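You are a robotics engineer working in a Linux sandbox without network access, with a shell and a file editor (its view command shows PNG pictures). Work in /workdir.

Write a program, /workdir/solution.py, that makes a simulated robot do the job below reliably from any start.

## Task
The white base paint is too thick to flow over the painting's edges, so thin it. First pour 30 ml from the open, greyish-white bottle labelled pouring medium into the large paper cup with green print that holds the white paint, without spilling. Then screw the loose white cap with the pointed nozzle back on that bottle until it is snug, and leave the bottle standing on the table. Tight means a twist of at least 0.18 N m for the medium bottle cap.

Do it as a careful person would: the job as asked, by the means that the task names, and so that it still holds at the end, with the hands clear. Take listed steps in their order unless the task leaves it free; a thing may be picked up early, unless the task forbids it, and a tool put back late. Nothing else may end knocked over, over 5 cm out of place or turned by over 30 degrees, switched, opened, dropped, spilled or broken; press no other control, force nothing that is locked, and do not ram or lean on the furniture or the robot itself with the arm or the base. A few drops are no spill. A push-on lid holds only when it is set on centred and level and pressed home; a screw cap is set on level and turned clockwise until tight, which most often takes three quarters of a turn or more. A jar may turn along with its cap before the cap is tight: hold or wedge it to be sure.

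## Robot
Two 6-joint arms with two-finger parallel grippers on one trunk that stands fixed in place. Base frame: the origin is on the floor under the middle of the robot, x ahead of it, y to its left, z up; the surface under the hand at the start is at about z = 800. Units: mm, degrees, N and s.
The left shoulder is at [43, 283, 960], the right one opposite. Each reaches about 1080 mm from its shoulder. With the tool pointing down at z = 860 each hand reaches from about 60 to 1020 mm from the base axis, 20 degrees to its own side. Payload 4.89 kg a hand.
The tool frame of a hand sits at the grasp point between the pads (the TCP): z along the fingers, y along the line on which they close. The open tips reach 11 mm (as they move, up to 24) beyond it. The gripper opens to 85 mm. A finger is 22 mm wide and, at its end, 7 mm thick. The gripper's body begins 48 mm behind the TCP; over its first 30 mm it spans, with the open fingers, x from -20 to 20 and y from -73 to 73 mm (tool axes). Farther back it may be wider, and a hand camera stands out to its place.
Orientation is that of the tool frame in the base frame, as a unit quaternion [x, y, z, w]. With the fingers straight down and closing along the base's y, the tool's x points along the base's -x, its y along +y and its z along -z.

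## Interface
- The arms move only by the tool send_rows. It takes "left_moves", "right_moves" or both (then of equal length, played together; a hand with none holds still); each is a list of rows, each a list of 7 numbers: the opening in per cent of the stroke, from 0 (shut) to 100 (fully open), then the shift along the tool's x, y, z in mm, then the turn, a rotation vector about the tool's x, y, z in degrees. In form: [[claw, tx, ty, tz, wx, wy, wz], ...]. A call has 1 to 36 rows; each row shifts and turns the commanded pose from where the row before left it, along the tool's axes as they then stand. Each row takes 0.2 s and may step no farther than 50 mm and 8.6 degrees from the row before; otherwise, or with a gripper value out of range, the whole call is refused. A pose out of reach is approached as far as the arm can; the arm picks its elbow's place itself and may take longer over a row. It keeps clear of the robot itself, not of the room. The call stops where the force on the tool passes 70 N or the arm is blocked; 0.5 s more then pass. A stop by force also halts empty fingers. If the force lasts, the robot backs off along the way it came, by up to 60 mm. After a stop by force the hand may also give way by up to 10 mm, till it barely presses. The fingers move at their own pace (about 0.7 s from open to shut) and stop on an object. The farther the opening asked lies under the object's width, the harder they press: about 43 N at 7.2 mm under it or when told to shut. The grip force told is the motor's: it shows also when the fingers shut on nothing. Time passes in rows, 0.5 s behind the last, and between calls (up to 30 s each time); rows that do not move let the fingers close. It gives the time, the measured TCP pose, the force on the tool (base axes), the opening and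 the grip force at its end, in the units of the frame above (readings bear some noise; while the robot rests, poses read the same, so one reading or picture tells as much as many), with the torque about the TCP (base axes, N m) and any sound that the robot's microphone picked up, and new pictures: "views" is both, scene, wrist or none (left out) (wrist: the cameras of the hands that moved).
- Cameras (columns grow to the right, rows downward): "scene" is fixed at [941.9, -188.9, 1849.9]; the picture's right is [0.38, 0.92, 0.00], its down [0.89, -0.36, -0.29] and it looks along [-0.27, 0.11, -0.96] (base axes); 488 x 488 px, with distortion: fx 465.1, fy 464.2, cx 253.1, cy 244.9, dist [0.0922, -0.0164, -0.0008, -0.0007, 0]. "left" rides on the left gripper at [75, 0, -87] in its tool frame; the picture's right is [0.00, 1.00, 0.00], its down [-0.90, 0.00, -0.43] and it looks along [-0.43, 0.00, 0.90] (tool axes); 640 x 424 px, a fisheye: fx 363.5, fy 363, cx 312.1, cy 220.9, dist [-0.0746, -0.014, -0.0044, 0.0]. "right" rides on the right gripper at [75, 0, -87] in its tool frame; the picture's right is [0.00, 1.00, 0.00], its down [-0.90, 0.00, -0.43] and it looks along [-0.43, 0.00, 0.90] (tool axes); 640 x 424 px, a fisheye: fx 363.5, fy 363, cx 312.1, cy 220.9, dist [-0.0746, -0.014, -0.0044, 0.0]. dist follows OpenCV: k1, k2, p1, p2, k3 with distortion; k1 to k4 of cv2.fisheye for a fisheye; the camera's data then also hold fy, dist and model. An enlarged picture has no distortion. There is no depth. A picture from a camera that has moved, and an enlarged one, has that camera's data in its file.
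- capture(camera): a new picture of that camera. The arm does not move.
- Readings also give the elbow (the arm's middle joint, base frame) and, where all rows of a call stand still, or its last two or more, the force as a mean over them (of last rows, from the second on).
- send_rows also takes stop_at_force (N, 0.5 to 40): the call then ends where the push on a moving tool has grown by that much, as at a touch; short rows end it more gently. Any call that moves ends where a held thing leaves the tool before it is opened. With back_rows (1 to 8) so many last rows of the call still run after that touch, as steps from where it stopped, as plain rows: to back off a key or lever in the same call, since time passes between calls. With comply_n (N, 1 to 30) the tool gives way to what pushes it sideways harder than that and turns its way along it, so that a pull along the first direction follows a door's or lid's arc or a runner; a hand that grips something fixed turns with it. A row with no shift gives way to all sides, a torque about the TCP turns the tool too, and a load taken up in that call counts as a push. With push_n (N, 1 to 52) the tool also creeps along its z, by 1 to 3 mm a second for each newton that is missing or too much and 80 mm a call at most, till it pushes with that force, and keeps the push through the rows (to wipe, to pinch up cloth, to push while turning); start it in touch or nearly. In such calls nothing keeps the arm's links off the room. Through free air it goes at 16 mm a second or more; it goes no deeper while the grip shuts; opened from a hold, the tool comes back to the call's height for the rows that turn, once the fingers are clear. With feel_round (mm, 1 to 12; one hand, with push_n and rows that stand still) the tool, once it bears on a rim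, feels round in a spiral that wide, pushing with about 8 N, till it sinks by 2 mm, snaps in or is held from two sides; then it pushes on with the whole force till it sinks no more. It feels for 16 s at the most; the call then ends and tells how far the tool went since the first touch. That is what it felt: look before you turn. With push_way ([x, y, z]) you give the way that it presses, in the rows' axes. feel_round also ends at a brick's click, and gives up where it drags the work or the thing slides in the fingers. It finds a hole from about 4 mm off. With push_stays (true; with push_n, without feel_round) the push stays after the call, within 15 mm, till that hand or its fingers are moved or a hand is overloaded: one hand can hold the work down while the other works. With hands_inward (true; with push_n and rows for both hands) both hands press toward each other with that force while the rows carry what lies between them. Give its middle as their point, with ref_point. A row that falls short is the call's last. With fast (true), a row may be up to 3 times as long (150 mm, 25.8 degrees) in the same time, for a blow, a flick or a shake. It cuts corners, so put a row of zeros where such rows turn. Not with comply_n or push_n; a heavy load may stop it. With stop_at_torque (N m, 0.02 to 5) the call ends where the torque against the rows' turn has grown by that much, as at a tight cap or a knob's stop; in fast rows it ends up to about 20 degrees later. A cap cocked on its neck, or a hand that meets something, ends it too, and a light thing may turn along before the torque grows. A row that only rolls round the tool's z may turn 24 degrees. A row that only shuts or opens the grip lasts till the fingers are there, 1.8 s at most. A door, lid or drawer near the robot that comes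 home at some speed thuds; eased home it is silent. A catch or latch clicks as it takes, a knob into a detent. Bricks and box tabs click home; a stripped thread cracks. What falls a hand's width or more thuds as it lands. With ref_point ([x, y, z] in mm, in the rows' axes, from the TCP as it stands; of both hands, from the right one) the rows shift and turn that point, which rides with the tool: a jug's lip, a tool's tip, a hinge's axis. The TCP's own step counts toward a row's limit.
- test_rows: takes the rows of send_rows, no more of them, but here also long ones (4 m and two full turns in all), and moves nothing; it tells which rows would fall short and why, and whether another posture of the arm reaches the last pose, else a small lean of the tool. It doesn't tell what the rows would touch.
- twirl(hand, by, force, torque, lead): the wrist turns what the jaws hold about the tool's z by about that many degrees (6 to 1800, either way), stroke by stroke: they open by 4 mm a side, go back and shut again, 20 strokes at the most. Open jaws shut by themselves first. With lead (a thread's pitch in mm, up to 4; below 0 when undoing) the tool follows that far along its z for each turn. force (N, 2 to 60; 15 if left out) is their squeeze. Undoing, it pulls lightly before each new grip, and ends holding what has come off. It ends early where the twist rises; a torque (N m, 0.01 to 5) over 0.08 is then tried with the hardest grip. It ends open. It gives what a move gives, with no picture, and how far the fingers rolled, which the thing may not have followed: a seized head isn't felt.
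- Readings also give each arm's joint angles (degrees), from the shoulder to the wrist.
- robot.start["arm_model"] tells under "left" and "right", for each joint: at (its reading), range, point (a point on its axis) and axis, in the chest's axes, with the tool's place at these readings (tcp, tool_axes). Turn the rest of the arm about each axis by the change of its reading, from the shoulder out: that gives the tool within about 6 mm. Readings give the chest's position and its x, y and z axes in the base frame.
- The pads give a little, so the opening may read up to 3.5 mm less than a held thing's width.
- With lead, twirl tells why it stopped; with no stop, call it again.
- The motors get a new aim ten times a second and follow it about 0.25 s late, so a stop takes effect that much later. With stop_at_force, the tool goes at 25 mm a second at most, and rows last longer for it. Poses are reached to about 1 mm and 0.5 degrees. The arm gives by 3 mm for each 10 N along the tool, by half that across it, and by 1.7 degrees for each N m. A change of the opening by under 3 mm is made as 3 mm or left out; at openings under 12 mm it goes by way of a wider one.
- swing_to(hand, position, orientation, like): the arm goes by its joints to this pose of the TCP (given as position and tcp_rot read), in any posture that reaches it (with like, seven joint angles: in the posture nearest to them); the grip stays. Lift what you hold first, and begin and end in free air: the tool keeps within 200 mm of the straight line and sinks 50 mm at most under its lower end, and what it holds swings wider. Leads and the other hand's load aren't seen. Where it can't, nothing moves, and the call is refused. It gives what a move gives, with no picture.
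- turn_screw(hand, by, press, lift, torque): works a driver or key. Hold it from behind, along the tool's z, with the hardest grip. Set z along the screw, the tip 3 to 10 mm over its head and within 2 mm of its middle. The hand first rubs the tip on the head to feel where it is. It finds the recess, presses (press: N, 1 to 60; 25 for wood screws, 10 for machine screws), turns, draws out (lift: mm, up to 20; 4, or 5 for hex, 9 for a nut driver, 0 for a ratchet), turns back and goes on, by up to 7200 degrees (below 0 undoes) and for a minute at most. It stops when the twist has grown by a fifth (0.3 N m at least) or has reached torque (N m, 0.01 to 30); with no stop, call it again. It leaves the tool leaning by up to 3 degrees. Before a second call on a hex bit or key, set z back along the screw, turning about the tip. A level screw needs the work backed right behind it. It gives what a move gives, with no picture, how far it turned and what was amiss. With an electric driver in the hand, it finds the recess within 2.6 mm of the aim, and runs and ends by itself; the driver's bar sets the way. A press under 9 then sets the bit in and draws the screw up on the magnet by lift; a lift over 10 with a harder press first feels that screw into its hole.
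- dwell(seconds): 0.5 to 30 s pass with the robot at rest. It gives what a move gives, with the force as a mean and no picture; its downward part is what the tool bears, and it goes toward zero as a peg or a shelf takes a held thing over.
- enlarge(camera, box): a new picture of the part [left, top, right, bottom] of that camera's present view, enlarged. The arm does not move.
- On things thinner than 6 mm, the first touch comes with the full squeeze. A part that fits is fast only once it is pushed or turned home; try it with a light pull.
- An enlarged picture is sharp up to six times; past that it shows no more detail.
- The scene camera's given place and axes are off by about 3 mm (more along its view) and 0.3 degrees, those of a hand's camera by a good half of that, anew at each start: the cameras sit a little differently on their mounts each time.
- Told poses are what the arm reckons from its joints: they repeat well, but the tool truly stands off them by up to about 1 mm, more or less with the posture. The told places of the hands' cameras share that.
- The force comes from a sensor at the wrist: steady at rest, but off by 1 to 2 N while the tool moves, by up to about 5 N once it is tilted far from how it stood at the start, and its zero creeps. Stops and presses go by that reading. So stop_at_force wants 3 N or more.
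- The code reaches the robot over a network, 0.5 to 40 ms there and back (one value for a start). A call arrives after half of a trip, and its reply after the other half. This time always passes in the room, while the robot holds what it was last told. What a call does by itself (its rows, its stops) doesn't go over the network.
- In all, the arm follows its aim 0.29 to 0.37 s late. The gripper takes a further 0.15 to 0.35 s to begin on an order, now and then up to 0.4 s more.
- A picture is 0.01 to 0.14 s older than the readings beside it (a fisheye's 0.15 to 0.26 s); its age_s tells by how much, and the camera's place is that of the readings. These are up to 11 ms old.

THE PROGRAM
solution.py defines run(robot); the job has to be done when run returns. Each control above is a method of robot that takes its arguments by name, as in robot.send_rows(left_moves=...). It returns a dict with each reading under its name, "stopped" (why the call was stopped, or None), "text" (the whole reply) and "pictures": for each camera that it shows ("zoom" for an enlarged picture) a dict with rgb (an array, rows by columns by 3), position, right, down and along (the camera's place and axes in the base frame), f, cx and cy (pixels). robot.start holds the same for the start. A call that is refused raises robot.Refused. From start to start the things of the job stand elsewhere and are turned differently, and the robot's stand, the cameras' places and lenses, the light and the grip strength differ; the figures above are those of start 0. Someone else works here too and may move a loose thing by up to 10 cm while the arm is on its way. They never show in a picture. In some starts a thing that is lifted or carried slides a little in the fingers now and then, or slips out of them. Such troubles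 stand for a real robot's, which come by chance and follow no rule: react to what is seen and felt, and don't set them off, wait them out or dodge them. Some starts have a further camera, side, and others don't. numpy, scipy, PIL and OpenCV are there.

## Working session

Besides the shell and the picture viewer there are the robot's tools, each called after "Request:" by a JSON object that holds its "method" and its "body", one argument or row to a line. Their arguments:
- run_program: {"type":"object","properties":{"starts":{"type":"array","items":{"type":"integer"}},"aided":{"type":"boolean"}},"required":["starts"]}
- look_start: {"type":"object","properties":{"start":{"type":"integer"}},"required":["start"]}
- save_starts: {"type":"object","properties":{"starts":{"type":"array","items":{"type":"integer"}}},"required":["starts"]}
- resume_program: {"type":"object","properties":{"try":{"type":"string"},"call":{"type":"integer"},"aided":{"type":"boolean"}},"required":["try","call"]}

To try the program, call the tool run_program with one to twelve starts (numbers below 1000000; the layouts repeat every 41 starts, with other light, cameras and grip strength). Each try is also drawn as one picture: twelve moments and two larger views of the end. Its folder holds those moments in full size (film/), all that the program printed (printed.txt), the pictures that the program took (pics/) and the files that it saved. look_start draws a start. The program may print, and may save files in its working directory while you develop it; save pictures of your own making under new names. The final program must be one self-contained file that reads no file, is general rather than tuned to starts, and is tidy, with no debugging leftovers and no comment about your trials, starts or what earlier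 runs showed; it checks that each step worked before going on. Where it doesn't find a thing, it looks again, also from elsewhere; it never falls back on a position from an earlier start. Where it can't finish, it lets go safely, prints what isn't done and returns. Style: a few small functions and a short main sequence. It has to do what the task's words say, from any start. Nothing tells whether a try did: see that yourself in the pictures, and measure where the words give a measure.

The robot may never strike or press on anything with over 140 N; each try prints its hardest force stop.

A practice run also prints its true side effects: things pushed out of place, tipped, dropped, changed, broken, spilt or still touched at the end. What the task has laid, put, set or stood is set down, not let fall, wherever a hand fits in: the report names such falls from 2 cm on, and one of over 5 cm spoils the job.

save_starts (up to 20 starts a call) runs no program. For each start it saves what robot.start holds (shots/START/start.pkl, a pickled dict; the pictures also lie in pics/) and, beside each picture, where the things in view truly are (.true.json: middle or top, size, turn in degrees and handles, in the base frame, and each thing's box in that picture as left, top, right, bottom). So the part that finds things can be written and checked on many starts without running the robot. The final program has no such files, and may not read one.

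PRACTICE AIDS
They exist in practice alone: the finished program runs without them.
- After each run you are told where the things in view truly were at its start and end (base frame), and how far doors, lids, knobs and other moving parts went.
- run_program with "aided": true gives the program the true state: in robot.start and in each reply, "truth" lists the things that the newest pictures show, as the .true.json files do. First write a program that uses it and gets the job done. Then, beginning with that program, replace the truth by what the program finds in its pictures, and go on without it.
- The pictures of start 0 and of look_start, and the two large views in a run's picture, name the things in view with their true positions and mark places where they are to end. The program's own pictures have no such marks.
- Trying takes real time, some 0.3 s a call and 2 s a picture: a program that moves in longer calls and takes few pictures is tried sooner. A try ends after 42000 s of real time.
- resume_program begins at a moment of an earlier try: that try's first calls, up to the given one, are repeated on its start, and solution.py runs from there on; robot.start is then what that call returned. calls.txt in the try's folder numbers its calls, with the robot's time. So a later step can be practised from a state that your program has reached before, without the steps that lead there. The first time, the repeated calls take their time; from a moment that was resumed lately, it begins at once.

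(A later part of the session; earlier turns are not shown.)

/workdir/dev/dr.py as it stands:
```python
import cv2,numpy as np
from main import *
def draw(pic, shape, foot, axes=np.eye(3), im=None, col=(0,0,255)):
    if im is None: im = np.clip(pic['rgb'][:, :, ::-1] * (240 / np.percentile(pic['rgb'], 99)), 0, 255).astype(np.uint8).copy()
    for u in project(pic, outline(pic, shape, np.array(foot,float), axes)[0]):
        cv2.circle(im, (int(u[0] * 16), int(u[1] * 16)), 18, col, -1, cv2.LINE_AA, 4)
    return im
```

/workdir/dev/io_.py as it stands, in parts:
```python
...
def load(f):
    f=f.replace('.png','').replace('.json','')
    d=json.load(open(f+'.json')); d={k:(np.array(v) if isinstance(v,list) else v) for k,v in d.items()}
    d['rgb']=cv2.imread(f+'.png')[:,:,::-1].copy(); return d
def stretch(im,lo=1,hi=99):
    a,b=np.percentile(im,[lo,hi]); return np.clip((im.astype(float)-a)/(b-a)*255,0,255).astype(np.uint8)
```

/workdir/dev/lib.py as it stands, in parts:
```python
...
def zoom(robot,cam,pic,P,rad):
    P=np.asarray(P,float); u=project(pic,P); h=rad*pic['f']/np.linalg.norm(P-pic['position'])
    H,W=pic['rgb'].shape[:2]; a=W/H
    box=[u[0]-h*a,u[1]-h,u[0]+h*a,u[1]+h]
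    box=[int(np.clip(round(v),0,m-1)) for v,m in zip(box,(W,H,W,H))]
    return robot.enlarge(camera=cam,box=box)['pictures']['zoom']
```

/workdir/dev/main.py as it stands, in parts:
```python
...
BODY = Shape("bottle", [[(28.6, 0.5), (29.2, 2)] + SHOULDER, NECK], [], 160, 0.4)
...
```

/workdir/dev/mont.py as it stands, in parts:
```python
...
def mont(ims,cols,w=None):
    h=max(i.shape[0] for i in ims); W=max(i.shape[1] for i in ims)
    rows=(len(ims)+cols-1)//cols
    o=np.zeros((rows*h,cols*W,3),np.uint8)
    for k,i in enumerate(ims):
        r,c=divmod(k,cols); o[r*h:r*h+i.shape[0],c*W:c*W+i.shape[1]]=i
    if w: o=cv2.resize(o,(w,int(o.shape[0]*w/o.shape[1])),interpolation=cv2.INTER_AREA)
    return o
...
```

Request:
{"method": "run_program", "body": {
  "starts": [29,31,33,34,35,36,37,38,39,40],
  "aided": true
}}

```text
start 29: the program ran to its end; ended at 353 s after 208 calls; force stops 0; side effects: none; picture: runs/025_start29/film.png
truly, at the start (base frame, mm): pouring medium bottle middle [934.0, 16.0, 880.0], turned -114.0 degrees; large white paint cup middle [832.0, 13.0, 842.0], turned -10.0 degrees; pressure knob middle [769.0, -302.0, 968.0], turned to 120.0 degrees (shut 0.0, open 240.0); air hose middle [541.0, -216.0, 804.0]; airbrush middle [560.0, 259.0, 806.0], turned 82.0 degrees; turquoise paint bottle cap middle [400.0, -530.0, 944.0], turned -68.0 degrees; bleed valve middle [769.0, -302.0, 864.0], slid to -0.0 (shut 0.0, open 4.0); crumpled paper towel middle [643.0, -71.0, 808.0]; wet painting middle [768.0, 371.0, 826.0], turned -96.0 degrees; medium bottle cap middle [700.0, 120.0, 823.0], turned -90.0 degrees; small empty cup middle [250.0, -260.0, 827.0], turned -90.0 degrees; kitchen scale middle [325.0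, -390.0, 809.0], turned -90.0 degrees; compressor switch middle [783.0, -435.0, 893.0], turned to 14.0 degrees (shut 14.0, open -14.0); yellow paint bottle cap middle [290.0, -530.0, 944.0], turned -89.0 degrees; turquoise paint bottle middle [400.0, -530.0, 874.0], turned -68.0 degrees
truly, at the end (base frame, mm): pouring medium bottle middle [438.0, 199.0, 880.0], turned -56.0 degrees; large white paint cup middle [832.0, 13.0, 842.0], turned -10.0 degrees; turquoise paint bottle cap middle [400.0, -530.0, 944.0], turned -68.0 degrees; yellow paint bottle cap middle [290.0, -530.0, 944.0], turned -89.0 degrees; medium bottle cap middle [438.0, 199.0, 972.0], turned -20.0 degrees; turquoise paint bottle middle [400.0, -530.0, 874.0], turned -68.0 degrees; kitchen scale middle [325.0, -390.0, 809.0], turned -90.0 degrees; pressure knob middle [769.0, -302.0, 968.0], turned to 120.0 degrees (shut 0.0, open 240.0); yellow paint bottle middle [290.0, -530.0, 874.0], turned -89.0 degrees; small empty cup middle [250.0, -260.0, 827.0], turned -90.0 degrees; air hose middle [541.0, -216.0, 804.0]; kitchen scale tare button middle [239.0, -445.0, 819.0], slid to -0.0 (shut 0.0, open 2.0); navy paint cup middle [632.0, 613.0, 827.0], turned -90.0 degrees; salmon paint cup middle [597.0, 700.0, 827.0], turned -90.0 degrees
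truly, parts that move: pressure knob turns from 0 (shut) to 240 (open) degrees: 120 at the start, 120 to 120 on the way, 120 at the end; bleed valve slides from 0 (shut) to 4 (open) mm: -0 at the start, -0 to -0 on the way, -0 at the end; compressor switch turns from 14 (shut) to -14 (open) degrees: 14 at the start, 14 to 14 on the way, 14 at the end; kitchen scale tare button slides from 0 (shut) to 2 (open) mm: -0 at the start, -0 to -0 on the way, -0 at the end; first leg lock turns from 0 (shut) to 70 (open) degrees: -0 at the start, -0 to -0 on the way, -0 at the end; first tripod leg slides from 0 (shut) to 180 (open) mm: -0 at the start, -0 to -0 on the way, -0 at the end; airbrush trigger slides from 0 (shut) to 4 (open) mm: -0 at the start, -0 to -0 on the way, -0 at the end

start 31: the program ran to its end; ended at 348 s after 201 calls; force stops 0; side effects: none; picture: runs/025_start31/film.png
truly, at the start (base frame, mm): pouring medium bottle middle [1016.0, -93.0, 880.0], turned 114.0 degrees; large white paint cup middle [922.0, -70.0, 842.0], turned -87.0 degrees; air hose middle [591.0, -266.0, 804.0]; airbrush middle [610.0, 209.0, 806.0], turned 82.0 degrees; pressure knob middle [819.0, -352.0, 968.0], turned to 120.0 degrees (shut 0.0, open 240.0); small empty cup middle [300.0, -310.0, 827.0], turned -90.0 degrees; crumpled paper towel middle [693.0, -121.0, 808.0]; turquoise paint bottle cap middle [450.0, -580.0, 944.0], turned -68.0 degrees; medium bottle cap middle [750.0, 70.0, 823.0], turned -90.0 degrees; kitchen scale middle [375.0, -440.0, 809.0], turned -90.0 degrees; painting spatula middle [724.0, -25.0, 807.0], turned -9.0 degrees; bleed valve middle [819.0, -352.0, 864.0], slid to -0.0 (shut 0.0, open 4.0); yellow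 paint bottle cap middle [340.0, -580.0, 944.0], turned -89.0 degrees; turquoise paint bottle middle [450.0, -580.0, 874.0], turned -68.0 degrees; wet painting middle [818.0, 321.0, 826.0], turned -96.0 degrees; stir stick middle [796.0, -105.0, 801.0], turned 2.0 degrees
truly, at the end (base frame, mm): pouring medium bottle middle [441.0, 207.0, 880.0], turned 177.0 degrees; large white paint cup middle [922.0, -70.0, 842.0], turned -87.0 degrees; turquoise paint bottle cap middle [450.0, -580.0, 944.0], turned -68.0 degrees; medium bottle cap middle [441.0, 207.0, 972.0], turned -19.0 degrees; yellow paint bottle cap middle [340.0, -580.0, 944.0], turned -89.0 degrees; small empty cup middle [300.0, -310.0, 827.0], turned -90.0 degrees; kitchen scale middle [375.0, -440.0, 809.0], turned -90.0 degrees; turquoise paint bottle middle [450.0, -580.0, 874.0], turned -68.0 degrees; air hose middle [591.0, -266.0, 804.0]; yellow paint bottle middle [340.0, -580.0, 874.0], turned -89.0 degrees; kitchen scale tare button middle [289.0, -495.0, 819.0], slid to -0.0 (shut 0.0, open 2.0); pressure knob middle [819.0, -352.0, 968.0], turned to 120.0 degrees (shut 0.0, open 240.0); navy paint cup middle [682.0, 563.0, 827.0], turned -90.0 degrees; salmon paint cup middle [647.0, 650.0, 827.0], turned -90.0 degrees
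truly, parts that move: pressure knob turns from 0 (shut) to 240 (open) degrees: 120 at the start, 120 to 120 on the way, 120 at the end; bleed valve slides from 0 (shut) to 4 (open) mm: -0 at the start, -0 to -0 on the way, -0 at the end; kitchen scale tare button slides from 0 (shut) to 2 (open) mm: -0 at the start, -0 to -0 on the way, -0 at the end; first leg lock turns from 0 (shut) to 70 (open) degrees: -0 at the start, -0 to -0 on the way, -0 at the end; first tripod leg slides from 0 (shut) to 180 (open) mm: -0 at the start, -0 to -0 on the way, -0 at the end; compressor switch turns from 14 (shut) to -14 (open) degrees: 14 at the start, 14 to 14 on the way, 14 at the end; airbrush trigger slides from 0 (shut) to 4 (open) mm: -0 at the start, -0 to -0 on the way, -0 at the end

start 33: the program ran to its end; ended at 335 s after 196 calls; force stops 0; side effects: none; picture: runs/025_start33/film.png
truly, at the start (base frame, mm): pouring medium bottle middle [986.0, -33.0, 880.0], turned -87.0 degrees; large white paint cup middle [866.0, -30.0, 842.0], turned -60.0 degrees; pressure knob middle [769.0, -302.0, 968.0], turned to 120.0 degrees (shut 0.0, open 240.0); air hose middle [541.0, -216.0, 804.0]; turquoise paint bottle cap middle [400.0, -530.0, 944.0], turned -68.0 degrees; airbrush middle [560.0, 259.0, 806.0], turned 82.0 degrees; airbrush trigger middle [593.0, 265.0, 807.0], slid to -0.0 (shut 0.0, open 4.0); yellow paint bottle cap middle [290.0, -530.0, 944.0], turned -89.0 degrees; kitchen scale middle [325.0, -390.0, 809.0], turned -90.0 degrees; turquoise paint bottle middle [400.0, -530.0, 874.0], turned -68.0 degrees; small empty cup middle [250.0, -260.0, 827.0], turned -90.0 degrees; crumpled paper towel middle [643.0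, -71.0, 808.0]; compressor switch middle [783.0, -435.0, 893.0], turned to 14.0 degrees (shut 14.0, open -14.0); medium bottle cap middle [700.0, 120.0, 823.0], turned -90.0 degrees; yellow paint bottle middle [290.0, -530.0, 874.0], turned -89.0 degrees
truly, at the end (base frame, mm): pouring medium bottle middle [437.0, 199.0, 880.0], turned -29.0 degrees; large white paint cup middle [866.0, -30.0, 842.0], turned -60.0 degrees; turquoise paint bottle cap middle [400.0, -530.0, 944.0], turned -68.0 degrees; yellow paint bottle cap middle [290.0, -530.0, 944.0], turned -89.0 degrees; medium bottle cap middle [437.0, 199.0, 972.0], turned -18.0 degrees; turquoise paint bottle middle [400.0, -530.0, 874.0], turned -68.0 degrees; kitchen scale middle [325.0, -390.0, 809.0], turned -90.0 degrees; pressure knob middle [769.0, -302.0, 968.0], turned to 120.0 degrees (shut 0.0, open 240.0); yellow paint bottle middle [290.0, -530.0, 874.0], turned -89.0 degrees; small empty cup middle [250.0, -260.0, 827.0], turned -90.0 degrees; air hose middle [541.0, -216.0, 804.0]; kitchen scale tare button middle [239.0, -445.0, 819.0], slid to -0.0 (shut 0.0, open 2.0); navy paint cup middle [632.0, 613.0, 827.0], turned -90.0 degrees; salmon paint cup middle [597.0, 700.0, 827.0], turned -90.0 degrees
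truly, parts that move: pressure knob turns from 0 (shut) to 240 (open) degrees: 120 at the start, 120 to 120 on the way, 120 at the end; airbrush trigger slides from 0 (shut) to 4 (open) mm: -0 at the start, -0 to -0 on the way, -0 at the end; compressor switch turns from 14 (shut) to -14 (open) degrees: 14 at the start, 14 to 14 on the way, 14 at the end; kitchen scale tare button slides from 0 (shut) to 2 (open) mm: -0 at the start, -0 to -0 on the way, -0 at the end; first leg lock turns from 0 (shut) to 70 (open) degrees: -0 at the start, -0 to -0 on the way, -0 at the end; first tripod leg slides from 0 (shut) to 180 (open) mm: -0 at the start, -0 to -0 on the way, -0 at the end; bleed valve slides from 0 (shut) to 4 (open) mm: -0 at the start, -0 to -0 on the way, -0 at the end

start 34: the program ran to its end; ended at 67 s after 91 calls; force stops 0; side effects: none; picture: runs/025_start34/film.png
truly, at the start (base frame, mm): pouring medium bottle middle [948.0, -30.0, 880.0], turned 158.0 degrees; large white paint cup middle [842.0, -30.0, 842.0], turned -172.0 degrees; airbrush middle [560.0, 209.0, 806.0], turned 82.0 degrees; pressure knob middle [769.0, -352.0, 968.0], turned to 120.0 degrees (shut 0.0, open 240.0); air hose middle [541.0, -266.0, 804.0]; wet painting middle [768.0, 321.0, 826.0], turned -96.0 degrees; crumpled paper towel middle [643.0, -121.0, 808.0]; medium bottle cap middle [700.0, 70.0, 823.0], turned -90.0 degrees; bleed valve middle [769.0, -352.0, 864.0], slid to -0.0 (shut 0.0, open 4.0)
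truly, at the end (base frame, mm): pouring medium bottle middle [948.0, -30.0, 880.0], turned 158.0 degrees; large white paint cup middle [842.0, -30.0, 842.0], turned -172.0 degrees; turquoise paint bottle cap middle [400.0, -580.0, 944.0], turned -68.0 degrees; yellow paint bottle cap middle [290.0, -580.0, 944.0], turned -89.0 degrees; air hose middle [541.0, -266.0, 804.0]; pressure knob middle [769.0, -352.0, 968.0], turned to 120.0 degrees (shut 0.0, open 240.0); small empty cup middle [250.0, -310.0, 827.0], turned -90.0 degrees; kitchen scale middle [325.0, -440.0, 809.0], turned -90.0 degrees; turquoise paint bottle middle [400.0, -580.0, 874.0], turned -68.0 degrees; navy paint cup middle [632.0, 563.0, 827.0], turned -90.0 degrees; salmon paint cup middle [597.0, 650.0, 827.0], turned -90.0 degrees; yellow paint bottle middle [290.0, -580.0, 874.0], turned -89.0 degrees; kitchen scale tare button middle [239.0, -495.0, 819.0], slid to -0.0 (shut 0.0, open 2.0)
truly, parts that move: pressure knob turns from 0 (shut) to 240 (open) degrees: 120 at the start, 120 to 120 on the way, 120 at the end; bleed valve slides from 0 (shut) to 4 (open) mm: -0 at the start, -0 to -0 on the way, -0 at the end; kitchen scale tare button slides from 0 (shut) to 2 (open) mm: -0 at the start, -0 to -0 on the way, -0 at the end; first leg lock turns from 0 (shut) to 70 (open) degrees: -0 at the start, -0 to -0 on the way, -0 at the end; first tripod leg slides from 0 (shut) to 180 (open) mm: -0 at the start, -0 to -0 on the way, -0 at the end

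start 35: the program ran to its end; ended at 439 s after 256 calls; force stops 0; side effects: none; picture: runs/025_start35/film.png
truly, at the start (base frame, mm): pouring medium bottle middle [1006.0, -77.0, 880.0], turned 92.0 degrees; large white paint cup middle [872.0, -73.0, 842.0], turned -132.0 degrees; pressure knob middle [769.0, -352.0, 968.0], turned to 120.0 degrees (shut 0.0, open 240.0); air hose middle [541.0, -265.0, 804.0]; turquoise paint bottle cap middle [400.0, -580.0, 944.0], turned -68.0 degrees; airbrush middle [560.0, 209.0, 806.0], turned 82.0 degrees; yellow paint bottle cap middle [290.0, -580.0, 944.0], turned -89.0 degrees; small empty cup middle [250.0, -310.0, 827.0], turned -90.0 degrees; kitchen scale middle [325.0, -440.0, 809.0], turned -90.0 degrees; crumpled paper towel middle [643.0, -121.0, 808.0]; turquoise paint bottle middle [400.0, -580.0, 874.0], turned -68.0 degrees; medium bottle cap middle [700.0, 70.0, 823.0], turned -90.0 degrees
truly, at the end (base frame, mm): pouring medium bottle middle [432.0, 196.0, 880.0], turned 151.0 degrees; large white paint cup middle [872.0, -73.0, 842.0], turned -132.0 degrees; turquoise paint bottle cap middle [400.0, -580.0, 944.0], turned -68.0 degrees; medium bottle cap middle [432.0, 196.0, 972.0], turned -17.0 degrees; yellow paint bottle cap middle [290.0, -580.0, 944.0], turned -89.0 degrees; air hose middle [541.0, -265.0, 804.0]; small empty cup middle [250.0, -310.0, 827.0], turned -90.0 degrees; pressure knob middle [769.0, -352.0, 968.0], turned to 120.0 degrees (shut 0.0, open 240.0); kitchen scale middle [325.0, -440.0, 809.0], turned -90.0 degrees; turquoise paint bottle middle [400.0, -580.0, 874.0], turned -68.0 degrees; navy paint cup middle [632.0, 563.0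, 827.0], turned -90.0 degrees; salmon paint cup middle [597.0, 650.0, 827.0], turned -90.0 degrees; yellow paint bottle middle [290.0, -580.0, 874.0], turned -89.0 degrees; kitchen scale tare button middle [239.0, -495.0, 819.0], slid to -0.0 (shut 0.0, open 2.0)
truly, parts that move: pressure knob turns from 0 (shut) to 240 (open) degrees: 120 at the start, 120 to 120 on the way, 120 at the end; kitchen scale tare button slides from 0 (shut) to 2 (open) mm: -0 at the start, -0 to -0 on the way, -0 at the end; first leg lock turns from 0 (shut) to 70 (open) degrees: -0 at the start, -0 to -0 on the way, -0 at the end; first tripod leg slides from 0 (shut) to 180 (open) mm: -0 at the start, -0 to -0 on the way, -0 at the end; airbrush trigger slides from 0 (shut) to 4 (open) mm: -0 at the start, -0 to -0 on the way, -0 at the end; compressor switch turns from 14 (shut) to -14 (open) degrees: 14 at the start, 14 to 14 on the way, 14 at the end; bleed valve slides from 0 (shut) to 4 (open) mm: -0 at the start, -0 to -0 on the way, -0 at the end

start 36: the program ran to its end; ended at 367 s after 211 calls; force stops 0; side effects: none; picture: runs/025_start36/film.png
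truly, at the start (base frame, mm): pouring medium bottle middle [1057.0, -84.0, 880.0], turned 137.0 degrees; large white paint cup middle [921.0, -87.0, 842.0], turned 82.0 degrees; air hose middle [591.0, -265.0, 804.0]; turquoise paint bottle cap middle [450.0, -580.0, 944.0], turned -68.0 degrees; pressure knob middle [819.0, -352.0, 968.0], turned to 120.0 degrees (shut 0.0, open 240.0); small empty cup middle [300.0, -310.0, 827.0], turned -90.0 degrees; kitchen scale middle [375.0, -440.0, 809.0], turned -90.0 degrees; yellow paint bottle cap middle [340.0, -580.0, 944.0], turned -89.0 degrees; crumpled paper towel middle [693.0, -121.0, 808.0]; turquoise paint bottle middle [450.0, -580.0, 874.0], turned -68.0 degrees; airbrush middle [610.0, 209.0, 806.0], turned 82.0 degrees
truly, at the end (base frame, mm): pouring medium bottle middle [441.0, 206.0, 880.0], turned 176.0 degrees; large white paint cup middle [921.0, -87.0, 842.0], turned 82.0 degrees; medium bottle cap middle [441.0, 206.0, 972.0], turned -20.0 degrees; turquoise paint bottle cap middle [450.0, -580.0, 944.0], turned -68.0 degrees; yellow paint bottle cap middle [340.0, -580.0, 944.0], turned -89.0 degrees; small empty cup middle [300.0, -310.0, 827.0], turned -90.0 degrees; kitchen scale middle [375.0, -440.0, 809.0], turned -90.0 degrees; turquoise paint bottle middle [450.0, -580.0, 874.0], turned -68.0 degrees; air hose middle [591.0, -265.0, 804.0]; yellow paint bottle middle [340.0, -580.0, 874.0], turned -89.0 degrees; kitchen scale tare button middle [289.0, -495.0, 819.0], slid to -0.0 (shut 0.0, open 2.0); navy paint cup middle [682.0, 563.0, 827.0], turned -90.0 degrees; pressure knob middle [819.0, -352.0, 968.0], turned to 120.0 degrees (shut 0.0, open 240.0); salmon paint cup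 middle [647.0, 650.0, 827.0], turned -90.0 degrees
truly, parts that move: pressure knob turns from 0 (shut) to 240 (open) degrees: 120 at the start, 120 to 120 on the way, 120 at the end; kitchen scale tare button slides from 0 (shut) to 2 (open) mm: -0 at the start, -0 to -0 on the way, -0 at the end; first leg lock turns from 0 (shut) to 70 (open) degrees: -0 at the start, -0 to -0 on the way, -0 at the end; first tripod leg slides from 0 (shut) to 180 (open) mm: -0 at the start, -0 to -0 on the way, -0 at the end; compressor switch turns from 14 (shut) to -14 (open) degrees: 14 at the start, 14 to 14 on the way, 14 at the end; airbrush trigger slides from 0 (shut) to 4 (open) mm: -0 at the start, -0 to -0 on the way, -0 at the end; bleed valve slides from 0 (shut) to 4 (open) mm: -0 at the start, -0 to -0 on the way, -0 at the end

start 37: the program ran to its end; ended at 345 s after 201 calls; force stops 0; side effects: none; picture: runs/025_start37/film.png
truly, at the start (base frame, mm): pouring medium bottle middle [980.0, -85.0, 880.0], turned -47.0 degrees; large white paint cup middle [872.0, -82.0, 842.0], turned -168.0 degrees; airbrush middle [560.0, 209.0, 806.0], turned 82.0 degrees; air hose middle [541.0, -265.0, 804.0]; pressure knob middle [769.0, -352.0, 968.0], turned to 120.0 degrees (shut 0.0, open 240.0)
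truly, at the end (base frame, mm): pouring medium bottle middle [436.0, 188.0, 880.0], turned 21.0 degrees; large white paint cup middle [872.0, -82.0, 842.0], turned -168.0 degrees; turquoise paint bottle cap middle [400.0, -580.0, 944.0], turned -68.0 degrees; medium bottle cap middle [436.0, 188.0, 972.0], turned -25.0 degrees; yellow paint bottle cap middle [290.0, -580.0, 944.0], turned -89.0 degrees; air hose middle [541.0, -265.0, 804.0]; small empty cup middle [250.0, -310.0, 827.0], turned -90.0 degrees; pressure knob middle [769.0, -352.0, 968.0], turned to 120.0 degrees (shut 0.0, open 240.0); kitchen scale middle [325.0, -440.0, 809.0], turned -90.0 degrees; turquoise paint bottle middle [400.0, -580.0, 874.0], turned -68.0 degrees; navy paint cup middle [632.0, 563.0, 827.0], turned -90.0 degrees; salmon paint cup middle [597.0, 650.0, 827.0], turned -90.0 degrees; yellow paint bottle middle [290.0, -580.0, 874.0], turned -89.0 degrees; kitchen scale tare button middle [239.0, -495.0, 819.0], slid to -0.0 (shut 0.0, open 2.0)
truly, parts that move: pressure knob turns from 0 (shut) to 240 (open) degrees: 120 at the start, 120 to 120 on the way, 120 at the end; kitchen scale tare button slides from 0 (shut) to 2 (open) mm: -0 at the start, -0 to -0 on the way, -0 at the end; first leg lock turns from 0 (shut) to 70 (open) degrees: -0 at the start, -0 to -0 on the way, -0 at the end; first tripod leg slides from 0 (shut) to 180 (open) mm: -0 at the start, -0 to -0 on the way, -0 at the end; airbrush trigger slides from 0 (shut) to 4 (open) mm: -0 at the start, -0 to -0 on the way, -0 at the end; compressor switch turns from 14 (shut) to -14 (open) degrees: 14 at the start, 14 to 14 on the way, 14 at the end; bleed valve slides from 0 (shut) to 4 (open) mm: -0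 at the start, -0 to -0 on the way, -0 at the end

start 38: the program ran to its end; ended at 391 s after 229 calls; force stops 0; side effects: none; picture: runs/025_start38/film.png
truly, at the start (base frame, mm): pouring medium bottle middle [982.0, -80.0, 880.0], turned 126.0 degrees; large white paint cup middle [834.0, -37.0, 842.0], turned 12.0 degrees; pressure knob middle [769.0, -352.0, 968.0], turned to 120.0 degrees (shut 0.0, open 240.0); bleed valve middle [769.0, -352.0, 864.0], slid to -0.0 (shut 0.0, open 4.0); compressor switch middle [783.0, -485.0, 893.0], turned to 14.0 degrees (shut 14.0, open -14.0); airbrush middle [560.0, 209.0, 806.0], turned 82.0 degrees; airbrush trigger middle [593.0, 216.0, 807.0], slid to -0.0 (shut 0.0, open 4.0); air compressor middle [821.0, -429.0, 897.0], turned -90.0 degrees; air hose middle [541.0, -265.0, 804.0]; turquoise paint bottle cap middle [400.0, -580.0, 944.0], turned -68.0 degrees; medium bottle cap middle [700.0, 70.0, 823.0], turned -90.0 degrees; crumpled paper towel middle [643.0, -121.0, 808.0]; painting spatula middle [674.0, -25.0, 807.0], turned -9.0 degrees; turquoise paint bottle middle [400.0, -580.0, 874.0], turned -68.0 degrees; wet painting middle [768.0, 321.0, 826.0], turned -96.0 degrees; stir stick middle [746.0, -105.0, 801.0], turned 2.0 degrees
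truly, at the end (base frame, mm): pouring medium bottle middle [436.0, 196.0, 880.0], turned -158.0 degrees; large white paint cup middle [834.0, -37.0, 842.0], turned 12.0 degrees; turquoise paint bottle cap middle [400.0, -580.0, 944.0], turned -68.0 degrees; medium bottle cap middle [436.0, 196.0, 972.0], turned -24.0 degrees; yellow paint bottle cap middle [290.0, -580.0, 944.0], turned -89.0 degrees; air hose middle [541.0, -265.0, 804.0]; small empty cup middle [250.0, -310.0, 827.0], turned -90.0 degrees; pressure knob middle [769.0, -352.0, 968.0], turned to 120.0 degrees (shut 0.0, open 240.0); kitchen scale middle [325.0, -440.0, 809.0], turned -90.0 degrees; turquoise paint bottle middle [400.0, -580.0, 874.0], turned -68.0 degrees; navy paint cup middle [632.0, 563.0, 827.0], turned -90.0 degrees; salmon paint cup middle [597.0, 650.0, 827.0], turned -90.0 degrees; yellow paint bottle middle [290.0, -580.0, 874.0], turned -89.0 degrees; kitchen scale tare button middle [239.0, -495.0, 819.0], slid to -0.0 (shut 0.0, open 2.0)
truly, parts that move: pressure knob turns from 0 (shut) to 240 (open) degrees: 120 at the start, 120 to 120 on the way, 120 at the end; bleed valve slides from 0 (shut) to 4 (open) mm: -0 at the start, -0 to -0 on the way, -0 at the end; compressor switch turns from 14 (shut) to -14 (open) degrees: 14 at the start, 14 to 14 on the way, 14 at the end; airbrush trigger slides from 0 (shut) to 4 (open) mm: -0 at the start, -0 to -0 on the way, -0 at the end; kitchen scale tare button slides from 0 (shut) to 2 (open) mm: -0 at the start, -0 to -0 on the way, -0 at the end; first leg lock turns from 0 (shut) to 70 (open) degrees: -0 at the start, -0 to -0 on the way, -0 at the end; first tripod leg slides from 0 (shut) to 180 (open) mm: -0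 at the start, -0 to -0 on the way, -0 at the end

start 39: the program ran to its end; ended at 357 s after 208 calls; force stops 0; side effects: none; picture: runs/025_start39/film.png
truly, at the start (base frame, mm): pouring medium bottle middle [1006.0, -20.0, 880.0], turned 105.0 degrees; large white paint cup middle [879.0, -45.0, 842.0], turned 30.0 degrees; pressure knob middle [769.0, -302.0, 968.0], turned to 120.0 degrees (shut 0.0, open 240.0); air hose middle [541.0, -216.0, 804.0]; crumpled paper towel middle [643.0, -71.0, 808.0]; painting spatula middle [674.0, 25.0, 807.0], turned -9.0 degrees; stir stick middle [746.0, -55.0, 801.0], turned 2.0 degrees; small empty cup middle [250.0, -260.0, 827.0], turned -90.0 degrees; turquoise paint bottle cap middle [400.0, -530.0, 944.0], turned -68.0 degrees; compressor switch middle [783.0, -435.0, 893.0], turned to 14.0 degrees (shut 14.0, open -14.0); kitchen scale middle [325.0, -390.0, 809.0], turned -90.0 degrees; air compressor middle [821.0, -380.0, 897.0], turned -90.0 degrees; airbrush middle [560.0, 259.0, 806.0], turned 82.0 degrees
truly, at the end (base frame, mm): pouring medium bottle middle [442.0, 202.0, 880.0], turned 176.0 degrees; large white paint cup middle [879.0, -45.0, 842.0], turned 30.0 degrees; turquoise paint bottle cap middle [400.0, -530.0, 944.0], turned -68.0 degrees; yellow paint bottle cap middle [290.0, -530.0, 944.0], turned -89.0 degrees; medium bottle cap middle [442.0, 202.0, 972.0], turned -17.0 degrees; turquoise paint bottle middle [400.0, -530.0, 874.0], turned -68.0 degrees; kitchen scale middle [325.0, -390.0, 809.0], turned -90.0 degrees; pressure knob middle [769.0, -302.0, 968.0], turned to 120.0 degrees (shut 0.0, open 240.0); small empty cup middle [250.0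, -260.0, 827.0], turned -90.0 degrees; yellow paint bottle middle [290.0, -530.0, 874.0], turned -89.0 degrees; air hose middle [541.0, -216.0, 804.0]; kitchen scale tare button middle [239.0, -445.0, 819.0], slid to -0.0 (shut 0.0, open 2.0); navy paint cup middle [632.0, 613.0, 827.0], turned -90.0 degrees; salmon paint cup middle [597.0, 700.0, 827.0], turned -90.0 degrees
truly, parts that move: pressure knob turns from 0 (shut) to 240 (open) degrees: 120 at the start, 120 to 120 on the way, 120 at the end; compressor switch turns from 14 (shut) to -14 (open) degrees: 14 at the start, 14 to 14 on the way, 14 at the end; kitchen scale tare button slides from 0 (shut) to 2 (open) mm: -0 at the start, -0 to -0 on the way, -0 at the end; first leg lock turns from 0 (shut) to 70 (open) degrees: -0 at the start, -0 to -0 on the way, -0 at the end; first tripod leg slides from 0 (shut) to 180 (open) mm: -0 at the start, -0 to -0 on the way, -0 at the end; airbrush trigger slides from 0 (shut) to 4 (open) mm: -0 at the start, -0 to -0 on the way, -0 at the end; bleed valve slides from 0 (shut) to 4 (open) mm: -0 at the start, -0 to -0 on the way, -0 at the end

start 40: the program ran to its end; ended at 484 s after 306 calls; force stops 0; side effects: medium/cap tipped; picture: runs/025_start40/film.png
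truly, at the start (base frame, mm): pouring medium bottle middle [1028.0, 32.0, 880.0], turned -90.0 degrees; large white paint cup middle [936.0, -24.0, 842.0], turned -77.0 degrees; airbrush middle [610.0, 259.0, 806.0], turned 82.0 degrees; airbrush trigger middle [643.0, 265.0, 807.0], slid to -0.0 (shut 0.0, open 4.0); air hose middle [591.0, -216.0, 804.0]; pressure knob middle [819.0, -302.0, 968.0], turned to 120.0 degrees (shut 0.0, open 240.0); wet painting middle [818.0, 371.0, 826.0], turned -96.0 degrees; small empty cup middle [300.0, -260.0, 827.0], turned -90.0 degrees; crumpled paper towel middle [693.0, -71.0, 808.0]; medium bottle cap middle [750.0, 120.0, 823.0], turned -90.0 degrees; turquoise paint bottle cap middle [450.0, -530.0, 944.0], turned -68.0 degrees; kitchen scale middle [375.0, -390.0, 809.0], turned -90.0 degrees; bleed valve middle [819.0, -302.0, 864.0], slid to -0.0 (shut 0.0, open 4.0); yellow paint bottle cap middle [340.0, -530.0, 944.0], turned -89.0 degrees; painting spatula middle [724.0, 25.0, 807.0], turned -9.0 degrees; turquoise paint bottle middle [450.0, -530.0, 874.0], turned -68.0 degrees
truly, at the end (base frame, mm): pouring medium bottle middle [433.0, 191.0, 880.0], turned -55.0 degrees; large white paint cup middle [936.0, -24.0, 842.0], turned -77.0 degrees; turquoise paint bottle cap middle [450.0, -530.0, 944.0], turned -68.0 degrees; yellow paint bottle cap middle [340.0, -530.0, 944.0], turned -89.0 degrees; turquoise paint bottle middle [450.0, -530.0, 874.0], turned -68.0 degrees; kitchen scale middle [375.0, -390.0, 809.0], turned -90.0 degrees; small empty cup middle [300.0, -260.0, 827.0], turned -90.0 degrees; yellow paint bottle middle [340.0, -530.0, 874.0], turned -89.0 degrees; kitchen scale tare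 button middle [289.0, -445.0, 819.0], slid to -0.0 (shut 0.0, open 2.0); air hose middle [591.0, -216.0, 804.0]; medium bottle cap middle [307.0, 284.0, 813.0], turned 88.0 degrees; pressure knob middle [819.0, -302.0, 968.0], turned to 120.0 degrees (shut 0.0, open 240.0)
truly, parts that move: airbrush trigger slides from 0 (shut) to 4 (open) mm: -0 at the start, -0 to -0 on the way, -0 at the end; pressure knob turns from 0 (shut) to 240 (open) degrees: 120 at the start, 120 to 120 on the way, 120 at the end; bleed valve slides from 0 (shut) to 4 (open) mm: -0 at the start, -0 to -0 on the way, -0 at the end; kitchen scale tare button slides from 0 (shut) to 2 (open) mm: -0 at the start, -0 to -0 on the way, -0 at the end; first leg lock turns from 0 (shut) to 70 (open) degrees: -0 at the start, -0 to -0 on the way, -0 at the end; first tripod leg slides from 0 (shut) to 180 (open) mm: -0 at the start, -0 to -0 on the way, -0 at the end; compressor switch turns from 14 (shut) to -14 (open) degrees: 14 at the start, 14 to 14 on the way, 14 at the end
```

```bash
cd /workdir; python3 dev/sum.py 025; grep "fit bottle.*cam z \(10\|9\)" runs/025_start34/log.txt | head -6; sed -n '/final/,$p' runs/025_start40/log.txt | grep -v "cam z \(1[78]\|2\)" | cut -c1-210 | head -50
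```

```text
== 025_start29 n20 82.5:0.0 85.0:-4.1 86.2:-3.9 87.4:-3.4 *86.6:-3.5 87.8:-3.5 89.0:6.8 88.9:9.7 90.0:15.3 90.4:20.3 90.5:24.4 90.3:26.7 90.3:29.2 | final 29.6 touch 152.0 seat 152.0 twirl 249.0 148.7 | hold s 0.59 err [8 1 3] ch 3
== 025_start31 n18 85.5:0.0 88.0:1.4 89.2:6.3 90.0:12.0 90.6:19.1 90.4:22.7 90.5:25.8 90.4:28.1 90.5:30.7 | final 30.8 touch 160.1 seat 151.4 twirl 246.0 149.2 | hold s 0.65 err [4 1 3] ch 2
== 025_start33 n17 87.5:0.6 90.0:5.5 90.8:11.4 91.4:17.9 91.4:22.7 91.3:26.8 91.1:28.2 91.2:29.8 | final 29.6 touch 150.6 seat 150.6 twirl 248.0 148.7 | hold s 0.58 err [3 2 3] ch 1
== 025_start34 n0  |   err  ch 0
   Trying again: the bottle was moved
   Trying again: the bottle was moved
   Trying again: the bottle was moved
   Not done: the bottle was moved. Poured 0 of 30 ml; the cap is not known to be tight.
== 025_start35 n19 87.5:0.2 90.0:1.3 91.2:6.2 92.0:11.7 92.6:17.6 92.8:30.2 | final 0.2 final 30.8 touch 160.6 seat 151.5 twirl 252.0 149.0 | hold s 0.61 err [2 1 8] ch 12
   Trying again: the bottle slid in the fingers
   Trying again: the bottle slid in the fingers
== 025_start36 n20 84.0:0.3 86.5:2.2 87.7:6.4 88.6:13.5 88.9:19.5 88.8:24.5 88.5:26.3 88.7:27.2 88.9:28.6 89.1:30.5 | final 31.1 touch 160.4 seat 151.7 twirl 245.0 148.1 | hold s 0.64 err [3 2 5] ch 7
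== 025_start37 n18 86.0:0.1 88.5:5.0 89.3:11.5 89.8:18.7 89.6:22.5 89.7:25.2 89.7:27.4 89.7:29.3 | final 29.2 touch 158.4 seat 149.8 twirl 244.0 148.5 | hold s 0.64 err [12  1  9] ch 5
   #40 t50 MOVED B [439. 200. 880.] -> [443. 198. 880.] tilt 0 L [429.8, 479.8, 1180.4] [429.8, 479.7, 1180.4] R [441.8, 197.1, 865.7] [441.6, 196.9, 866.0]
== 025_start38 n19 83.5:0.6 86.0:1.4 87.2:6.3 88.0:11.9 88.6:18.2 88.7:22.9 88.5:26.4 88.4:27.2 88.6:28.5 88.8:30.7 | final 30.5 touch 158.3 seat 149.7 twirl 248.0 148.2 | hold s 0.68 err [7 1 4] ch 6
   Trying again: the bottle slid in the fingers
   Trying again: the cap or the bottle's mouth is not in sight
   Trying again: the cap or the bottle's mouth is not in sight
   Trying again: the cap or the bottle's mouth is not in sight
== 025_start39 n20 86.0:0.5 88.5:4.1 *87.5:4.6 88.7:7.8 89.7:14.2 90.0:18.8 90.3:22.2 90.4:25.1 90.4:28.0 90.3:29.6 | final 29.1 touch 151.1 seat 151.1 twirl 246.0 148.8 | hold s 0.62 err [4 1 2] ch 6
== 025_start40 n20 86.5:-0.2 89.0:-1.7 90.2:10.4r(e2) 89.9:10.3 91.1:16.1 91.4:21.8 91.2:24.5 91.3:26.9 91.3:29.2 | final 29.3 touch 154.6 seat 154.6 twirl 8.0 151.5 | hold s 0.57 err [11  1  3] ch 8
   Trying again: the bottle slid in the fingers
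   #238 send_rows heard: thud
   #239 t356 MOVED K [344. 265. 813.] -> [308. 281. 813.] tilt 117 L [430.0, 195.3, 979.6] [430.1, 195.0, 976.0] R [433.3, 191.4, 866.6] [433.3, 191.4, 866.6]
   #240 t369 MOVED K [308. 281. 813.] -> [307. 284. 813.] tilt 117 L [430.1, 195.0, 976.0] [430.2, 194.9, 976.5] R [433.3, 191.4, 866.6] [433.4, 191.3, 866.7]
   #241 twirl STOPPED it turns too hard, or the strokes slip, at about 0.79 N m
   Trying again: the cap did not screw down
   #243 send_rows STOPPED stopped in row 3 (left hand): the held thing left the tool; the commanded pose is now the measured one
   Trying again: the left hand was stopped: stopped in row 3 (left hand): the held thing left the tool; the commanded pose is now the measured one
   Trying again: the cap or the bottle's mouth is not in sight
   Trying again: the cap or the bottle's mouth is not in sight
   #268 send_rows left hand out of reach, approached as far as the arm can: row 22 (row 22: joint 3 at its end (1 is at the shoulder); short by 27.0 mm and 0.0 degrees)
   Trying again: the left hand was stopped: out of reach
   #285 send_rows left hand out of reach, approached as far as the arm can: row 22 (row 22: joint 3 at its end (1 is at the shoulder); short by 27.0 mm and 0.0 degrees)
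   Trying again: the left hand was stopped: out of reach
   #302 send_rows left hand out of reach, approached as far as the arm can: row 22 (row 22: joint 3 at its end (1 is at the shoulder); short by 29.0 mm and 0.0 degrees)
   Not done: the left hand was stopped: out of reach. Poured 29 of 30 ml; the cap is not known to be tight.
#19 fit bottle s 0.78 at [944.9 -28.3 800. ] moved 7 err [-3.1  1.7] cam z 1098
#22 fit bottle s 0.34 at [945.8 -27.6 800. ] moved 1 err [-2.2  2.4] cam z 962
#23 fit bottle s 0.40 at [927.5 -21.5 800. ] moved 19 err [-20.5   8.5] cam z 962
#41 fit bottle s 0.78 at [944.3 -28.2 800. ] moved 8 err [-3.7  1.8] cam z 1098
#44 fit bottle s 0.34 at [942.2 -27.3 800. ] moved 2 err [-5.8  2.7] cam z 962
#45 fit bottle s 0.29 at [944.8 -27.1 800. ] moved 1 err [-3.2  2.9] cam z 962
#191 final 29.3
#194 hold s 0.67 [76.5  8.5 30. ] was [75.5  5.  32. ] err [ 9.1  0.1 -0.6] tilt 2 1 u 0.60 
#195 t299 INHAND bottle [ 4.4  0.2 -0.2] tilt 3 open 56.2
#196 hold s 0.80 [86.   5.5 33. ] was [75.5  5.  32. ] err [ 8.  -0.2 -2.5] tilt 1 3 u 0.47 CHANGE
#198 hold s 0.85 [83.5  4.  33. ] was [86.   5.5 33. ] err [6.9 0.4 0.7] tilt 0 2 u 0.74 
#204 fit bottle s 0.90 at [432.9 190.8 800. ] moved 12 err [-0.1 -0.2] cam z 1099
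#206 fit bottle s 0.93 at [436.6 193.6 800. ] moved 5 err [3.6 2.6] cam z 868
#208 t321 INHAND bottle [-12.   -0.   -5.9] tilt 0 open 56.2
#227 fit cap s 1.54 at [747.8 120.1 800. ] moved 5 err [-2.2  0.1] cam z 1110
#229 fit cap s 1.57 at [749.6 119.3 800. ] moved 2 err [-0.4 -0.7] cam z 1018
#232 t342 INHAND cap [-1.5 -0.1  0.6] tilt 0 open 36.9
#233 t348 INHAND cap [-1.4 -0.6 -3.3] tilt 0 open 36.5
#234 fit mouth s 0.91 at [431.9 191.2 960. ] moved 1 err [-1.1 -0.8] cam z 1133
#235 fit cap s 0.64 at [ 446.4  176.4 1020.7] moved 4 err [ 1.4 -2.6] cam z 1133
#237 touch 154.6
#237 seat 154.6
#238 send_rows heard: thud
#239 t356 MOVED medium bottle cap [344. 265. 813.] -> [308. 281. 813.] tilt 117 L [430.0, 195.3, 979.6] [430.1, 195.0, 976.0] R [433.3, 191.4, 866.6] [433.3, 191.4, 866.6]
#240 t369 MOVED medium bottle cap [308. 281. 813.] -> [307. 284. 813.] tilt 117 L [430.1, 195.0, 976.0] [430.2, 194.9, 976.5] R [433.3, 191.4, 866.6] [433.4, 191.3, 866.7]
#240 twirl STOPPED the twist at the wrist rose to the torque asked for
#240 [twirl 8.0 151.5
#241 twirl STOPPED it turns too hard, or the strokes slip, at about 0.79 N m
#242 t420 INHAND cap [148.1  49.3 164.9] tilt 117 open 31.5
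Trying again: the cap did not screw down
#243 send_rows STOPPED stopped in row 3 (left hand): the held thing left the tool; the commanded pose is now the measured one
Trying again: the left hand was stopped: stopped in row 3 (left hand): the held thing left the tool; the commanded pose is now the measured one
#245 fit mouth s 1.03 at [431.6 190.2 960. ] moved 1 err [-1.4 -0.8] cam z 1132
#246 fit cap s 0.37 at [ 448.3  175.9 1019.6] moved 7 err [ 141.3 -108.1] cam z 1132
Trying again: the cap or the bottle's mouth is not in sight
#248 fit mouth s 1.01 at [431.5 190.3 960. ] moved 1 err [-1.5 -0.7] cam z 1133
#249 fit cap s 0.37 at [ 448.   176.3 1020.5] moved 6 err [ 141.  -107.7] cam z 1133
Trying again: the cap or the bottle's mouth is not in sight
#268 send_rows left hand out of reach, approached as far as the arm can: row 22 (row 22: joint 3 at its end (1 is at the shoulder); short by 27.0 mm and 0.0 degrees)
Trying again: the left hand was stopped: out of reach
#285 send_rows left hand out of reach, approached as far as the arm can: row 22 (row 22: joint 3 at its end (1 is at the shoulder); short by 27.0 mm and 0.0 degrees)
Trying again: the left hand was stopped: out of reach
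#302 send_rows left hand out of reach, approached as far as the arm can: row 22 (row 22: joint 3 at its end (1 is at the shoulder); short by 29.0 mm and 0.0 degrees)
Not done: the left hand was stopped: out of reach. Poured 29 of 30 ml; the cap is not known to be tight.
END {'pouring medium bottle': ([433.0, 191.0, 880.0], 0, [800.0, 960.0]), 'large white paint cup': ([936.0, -24.0, 842.0], 0, [800.0, 884.0]), 'medium bottle cap': ([307.0, 284.0, 813.0], 117, [781.0, 845.0])}
```

```bash
cd /workdir; sed -n '/final/,$p' runs/025_start38/log.txt | grep -v "cam z \(1[78]\|2\)" | tail -22 | cut -c1-150; grep -H "INHAND cap" runs/0{19,2}*/log.txt | awk -F: '{n[$1]++; l[$1]=l[$1]" | "$2} END{for(k in n) if(n[k]>1) print k,l[k]}' | cut -c1-250; cd dev; python3 - <<'EOF'
from t20 import *
from dr import draw; from mont import mont
ims=[]
fs=[f for f in sorted(glob.glob('../runs/025_start34/pics/*zoom.png')) if load(f)['position'][2]<1000]
ims.append(draw(load(fs[0]),BODY,np.r_[948,-30,800.]))
for s,ks in ((38,(0,1,7)),(40,(0,1))):
    fs=[f for f in sorted(glob.glob(f'../runs/025_start{s}/pics/*zoom.png')) if abs(load(f)['position'][2]-1132)<4 and load(f)['position'][0]<600]
    for k in ks: ims.append(stretch(load(fs[k])['rgb'][:,:,::-1]))
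cv2.imwrite('../v/b.png',mont([cv2.resize(i,(560,560)) for i in ims],3))
EOF
```

```text
#181 t300 INHAND bottle [-13.7   0.7  -2.4] tilt 0 open 56.3
#200 fit cap s 1.53 at [700.7  67.4 800. ] moved 3 err [ 0.7 -2.6] cam z 1105
#202 fit cap s 1.51 at [701.9  70.2 800. ] moved 3 err [1.9 0.2] cam z 1019
#205 t322 INHAND cap [0.  0.3 1.7] tilt 0 open 36.7
#206 t327 INHAND cap [ 0.6  0.2 -0.3] tilt 0 open 36.3
#207 fit mouth s 0.43 at [427.9 191.4 960. ] moved 7 err [-8.1 -4.6] cam z 1131
#208 fit cap s 0.88 at [ 449.   180.3 1018.7] moved 3 err [ 3.  -1.7] cam z 1131
Trying again: the cap or the bottle's mouth is not in sight
#210 fit mouth s 0.42 at [427.7 191.2 960. ] moved 7 err [-8.3 -4.8] cam z 1132
#211 fit cap s 0.88 at [ 448.2  181.  1020.3] moved 3 err [ 2.2 -1. ] cam z 1132
Trying again: the cap or the bottle's mouth is not in sight
#213 fit mouth s 0.41 at [428.1 191.2 960. ] moved 7 err [-7.9 -4.8] cam z 1133
#214 fit cap s 0.86 at [ 449.1  181.1 1020.1] moved 3 err [ 2.1 -0.9] cam z 1133
Trying again: the cap or the bottle's mouth is not in sight
#216 fit mouth s 0.92 at [437.6 196.1 960. ] moved 4 err [1.6 0.1] cam z 1132
#217 fit cap s 0.87 at [ 448.6  181.8 1020.1] moved 3 err [ 2.6 -1.2] cam z 1132
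#219 touch 158.3
#220 seat 149.7
#223 twirl STOPPED the twist at the wrist rose to the torque asked for
#223 [twirl 248.0 148.29999999999995
Poured 31 ml; the cap is tight.
END {'pouring medium bottle': ([436.0, 196.0, 880.0], 0, [800.0, 960.0]), 'large white paint cup': ([834.0, -37.0, 842.0], 0, [800.0, 884.0]), 'medium
runs/023_start20/log.txt  | #183 t258 INHAND cap [-0.6 -0.3  0.5] tilt 0 open 36.9 | #220 t300 INHAND cap [-0.2 -0.3  0.7] tilt 0 open 36.9 | #257 t342 INHAND cap [-0.9  0.2  1.1] tilt 0 open 36.9
runs/025_start40/log.txt  | #232 t342 INHAND cap [-1.5 -0.1  0.6] tilt 0 open 36.9 | #233 t348 INHAND cap [-1.4 -0.6 -3.3] tilt 0 open 36.5 | #242 t420 INHAND cap [148.1  49.3 164.9] tilt 117 open 31.5
runs/025_start38/log.txt  | #205 t322 INHAND cap [0.  0.3 1.7] tilt 0 open 36.7 | #206 t327 INHAND cap [ 0.6  0.2 -0.3] tilt 0 open 36.3
```

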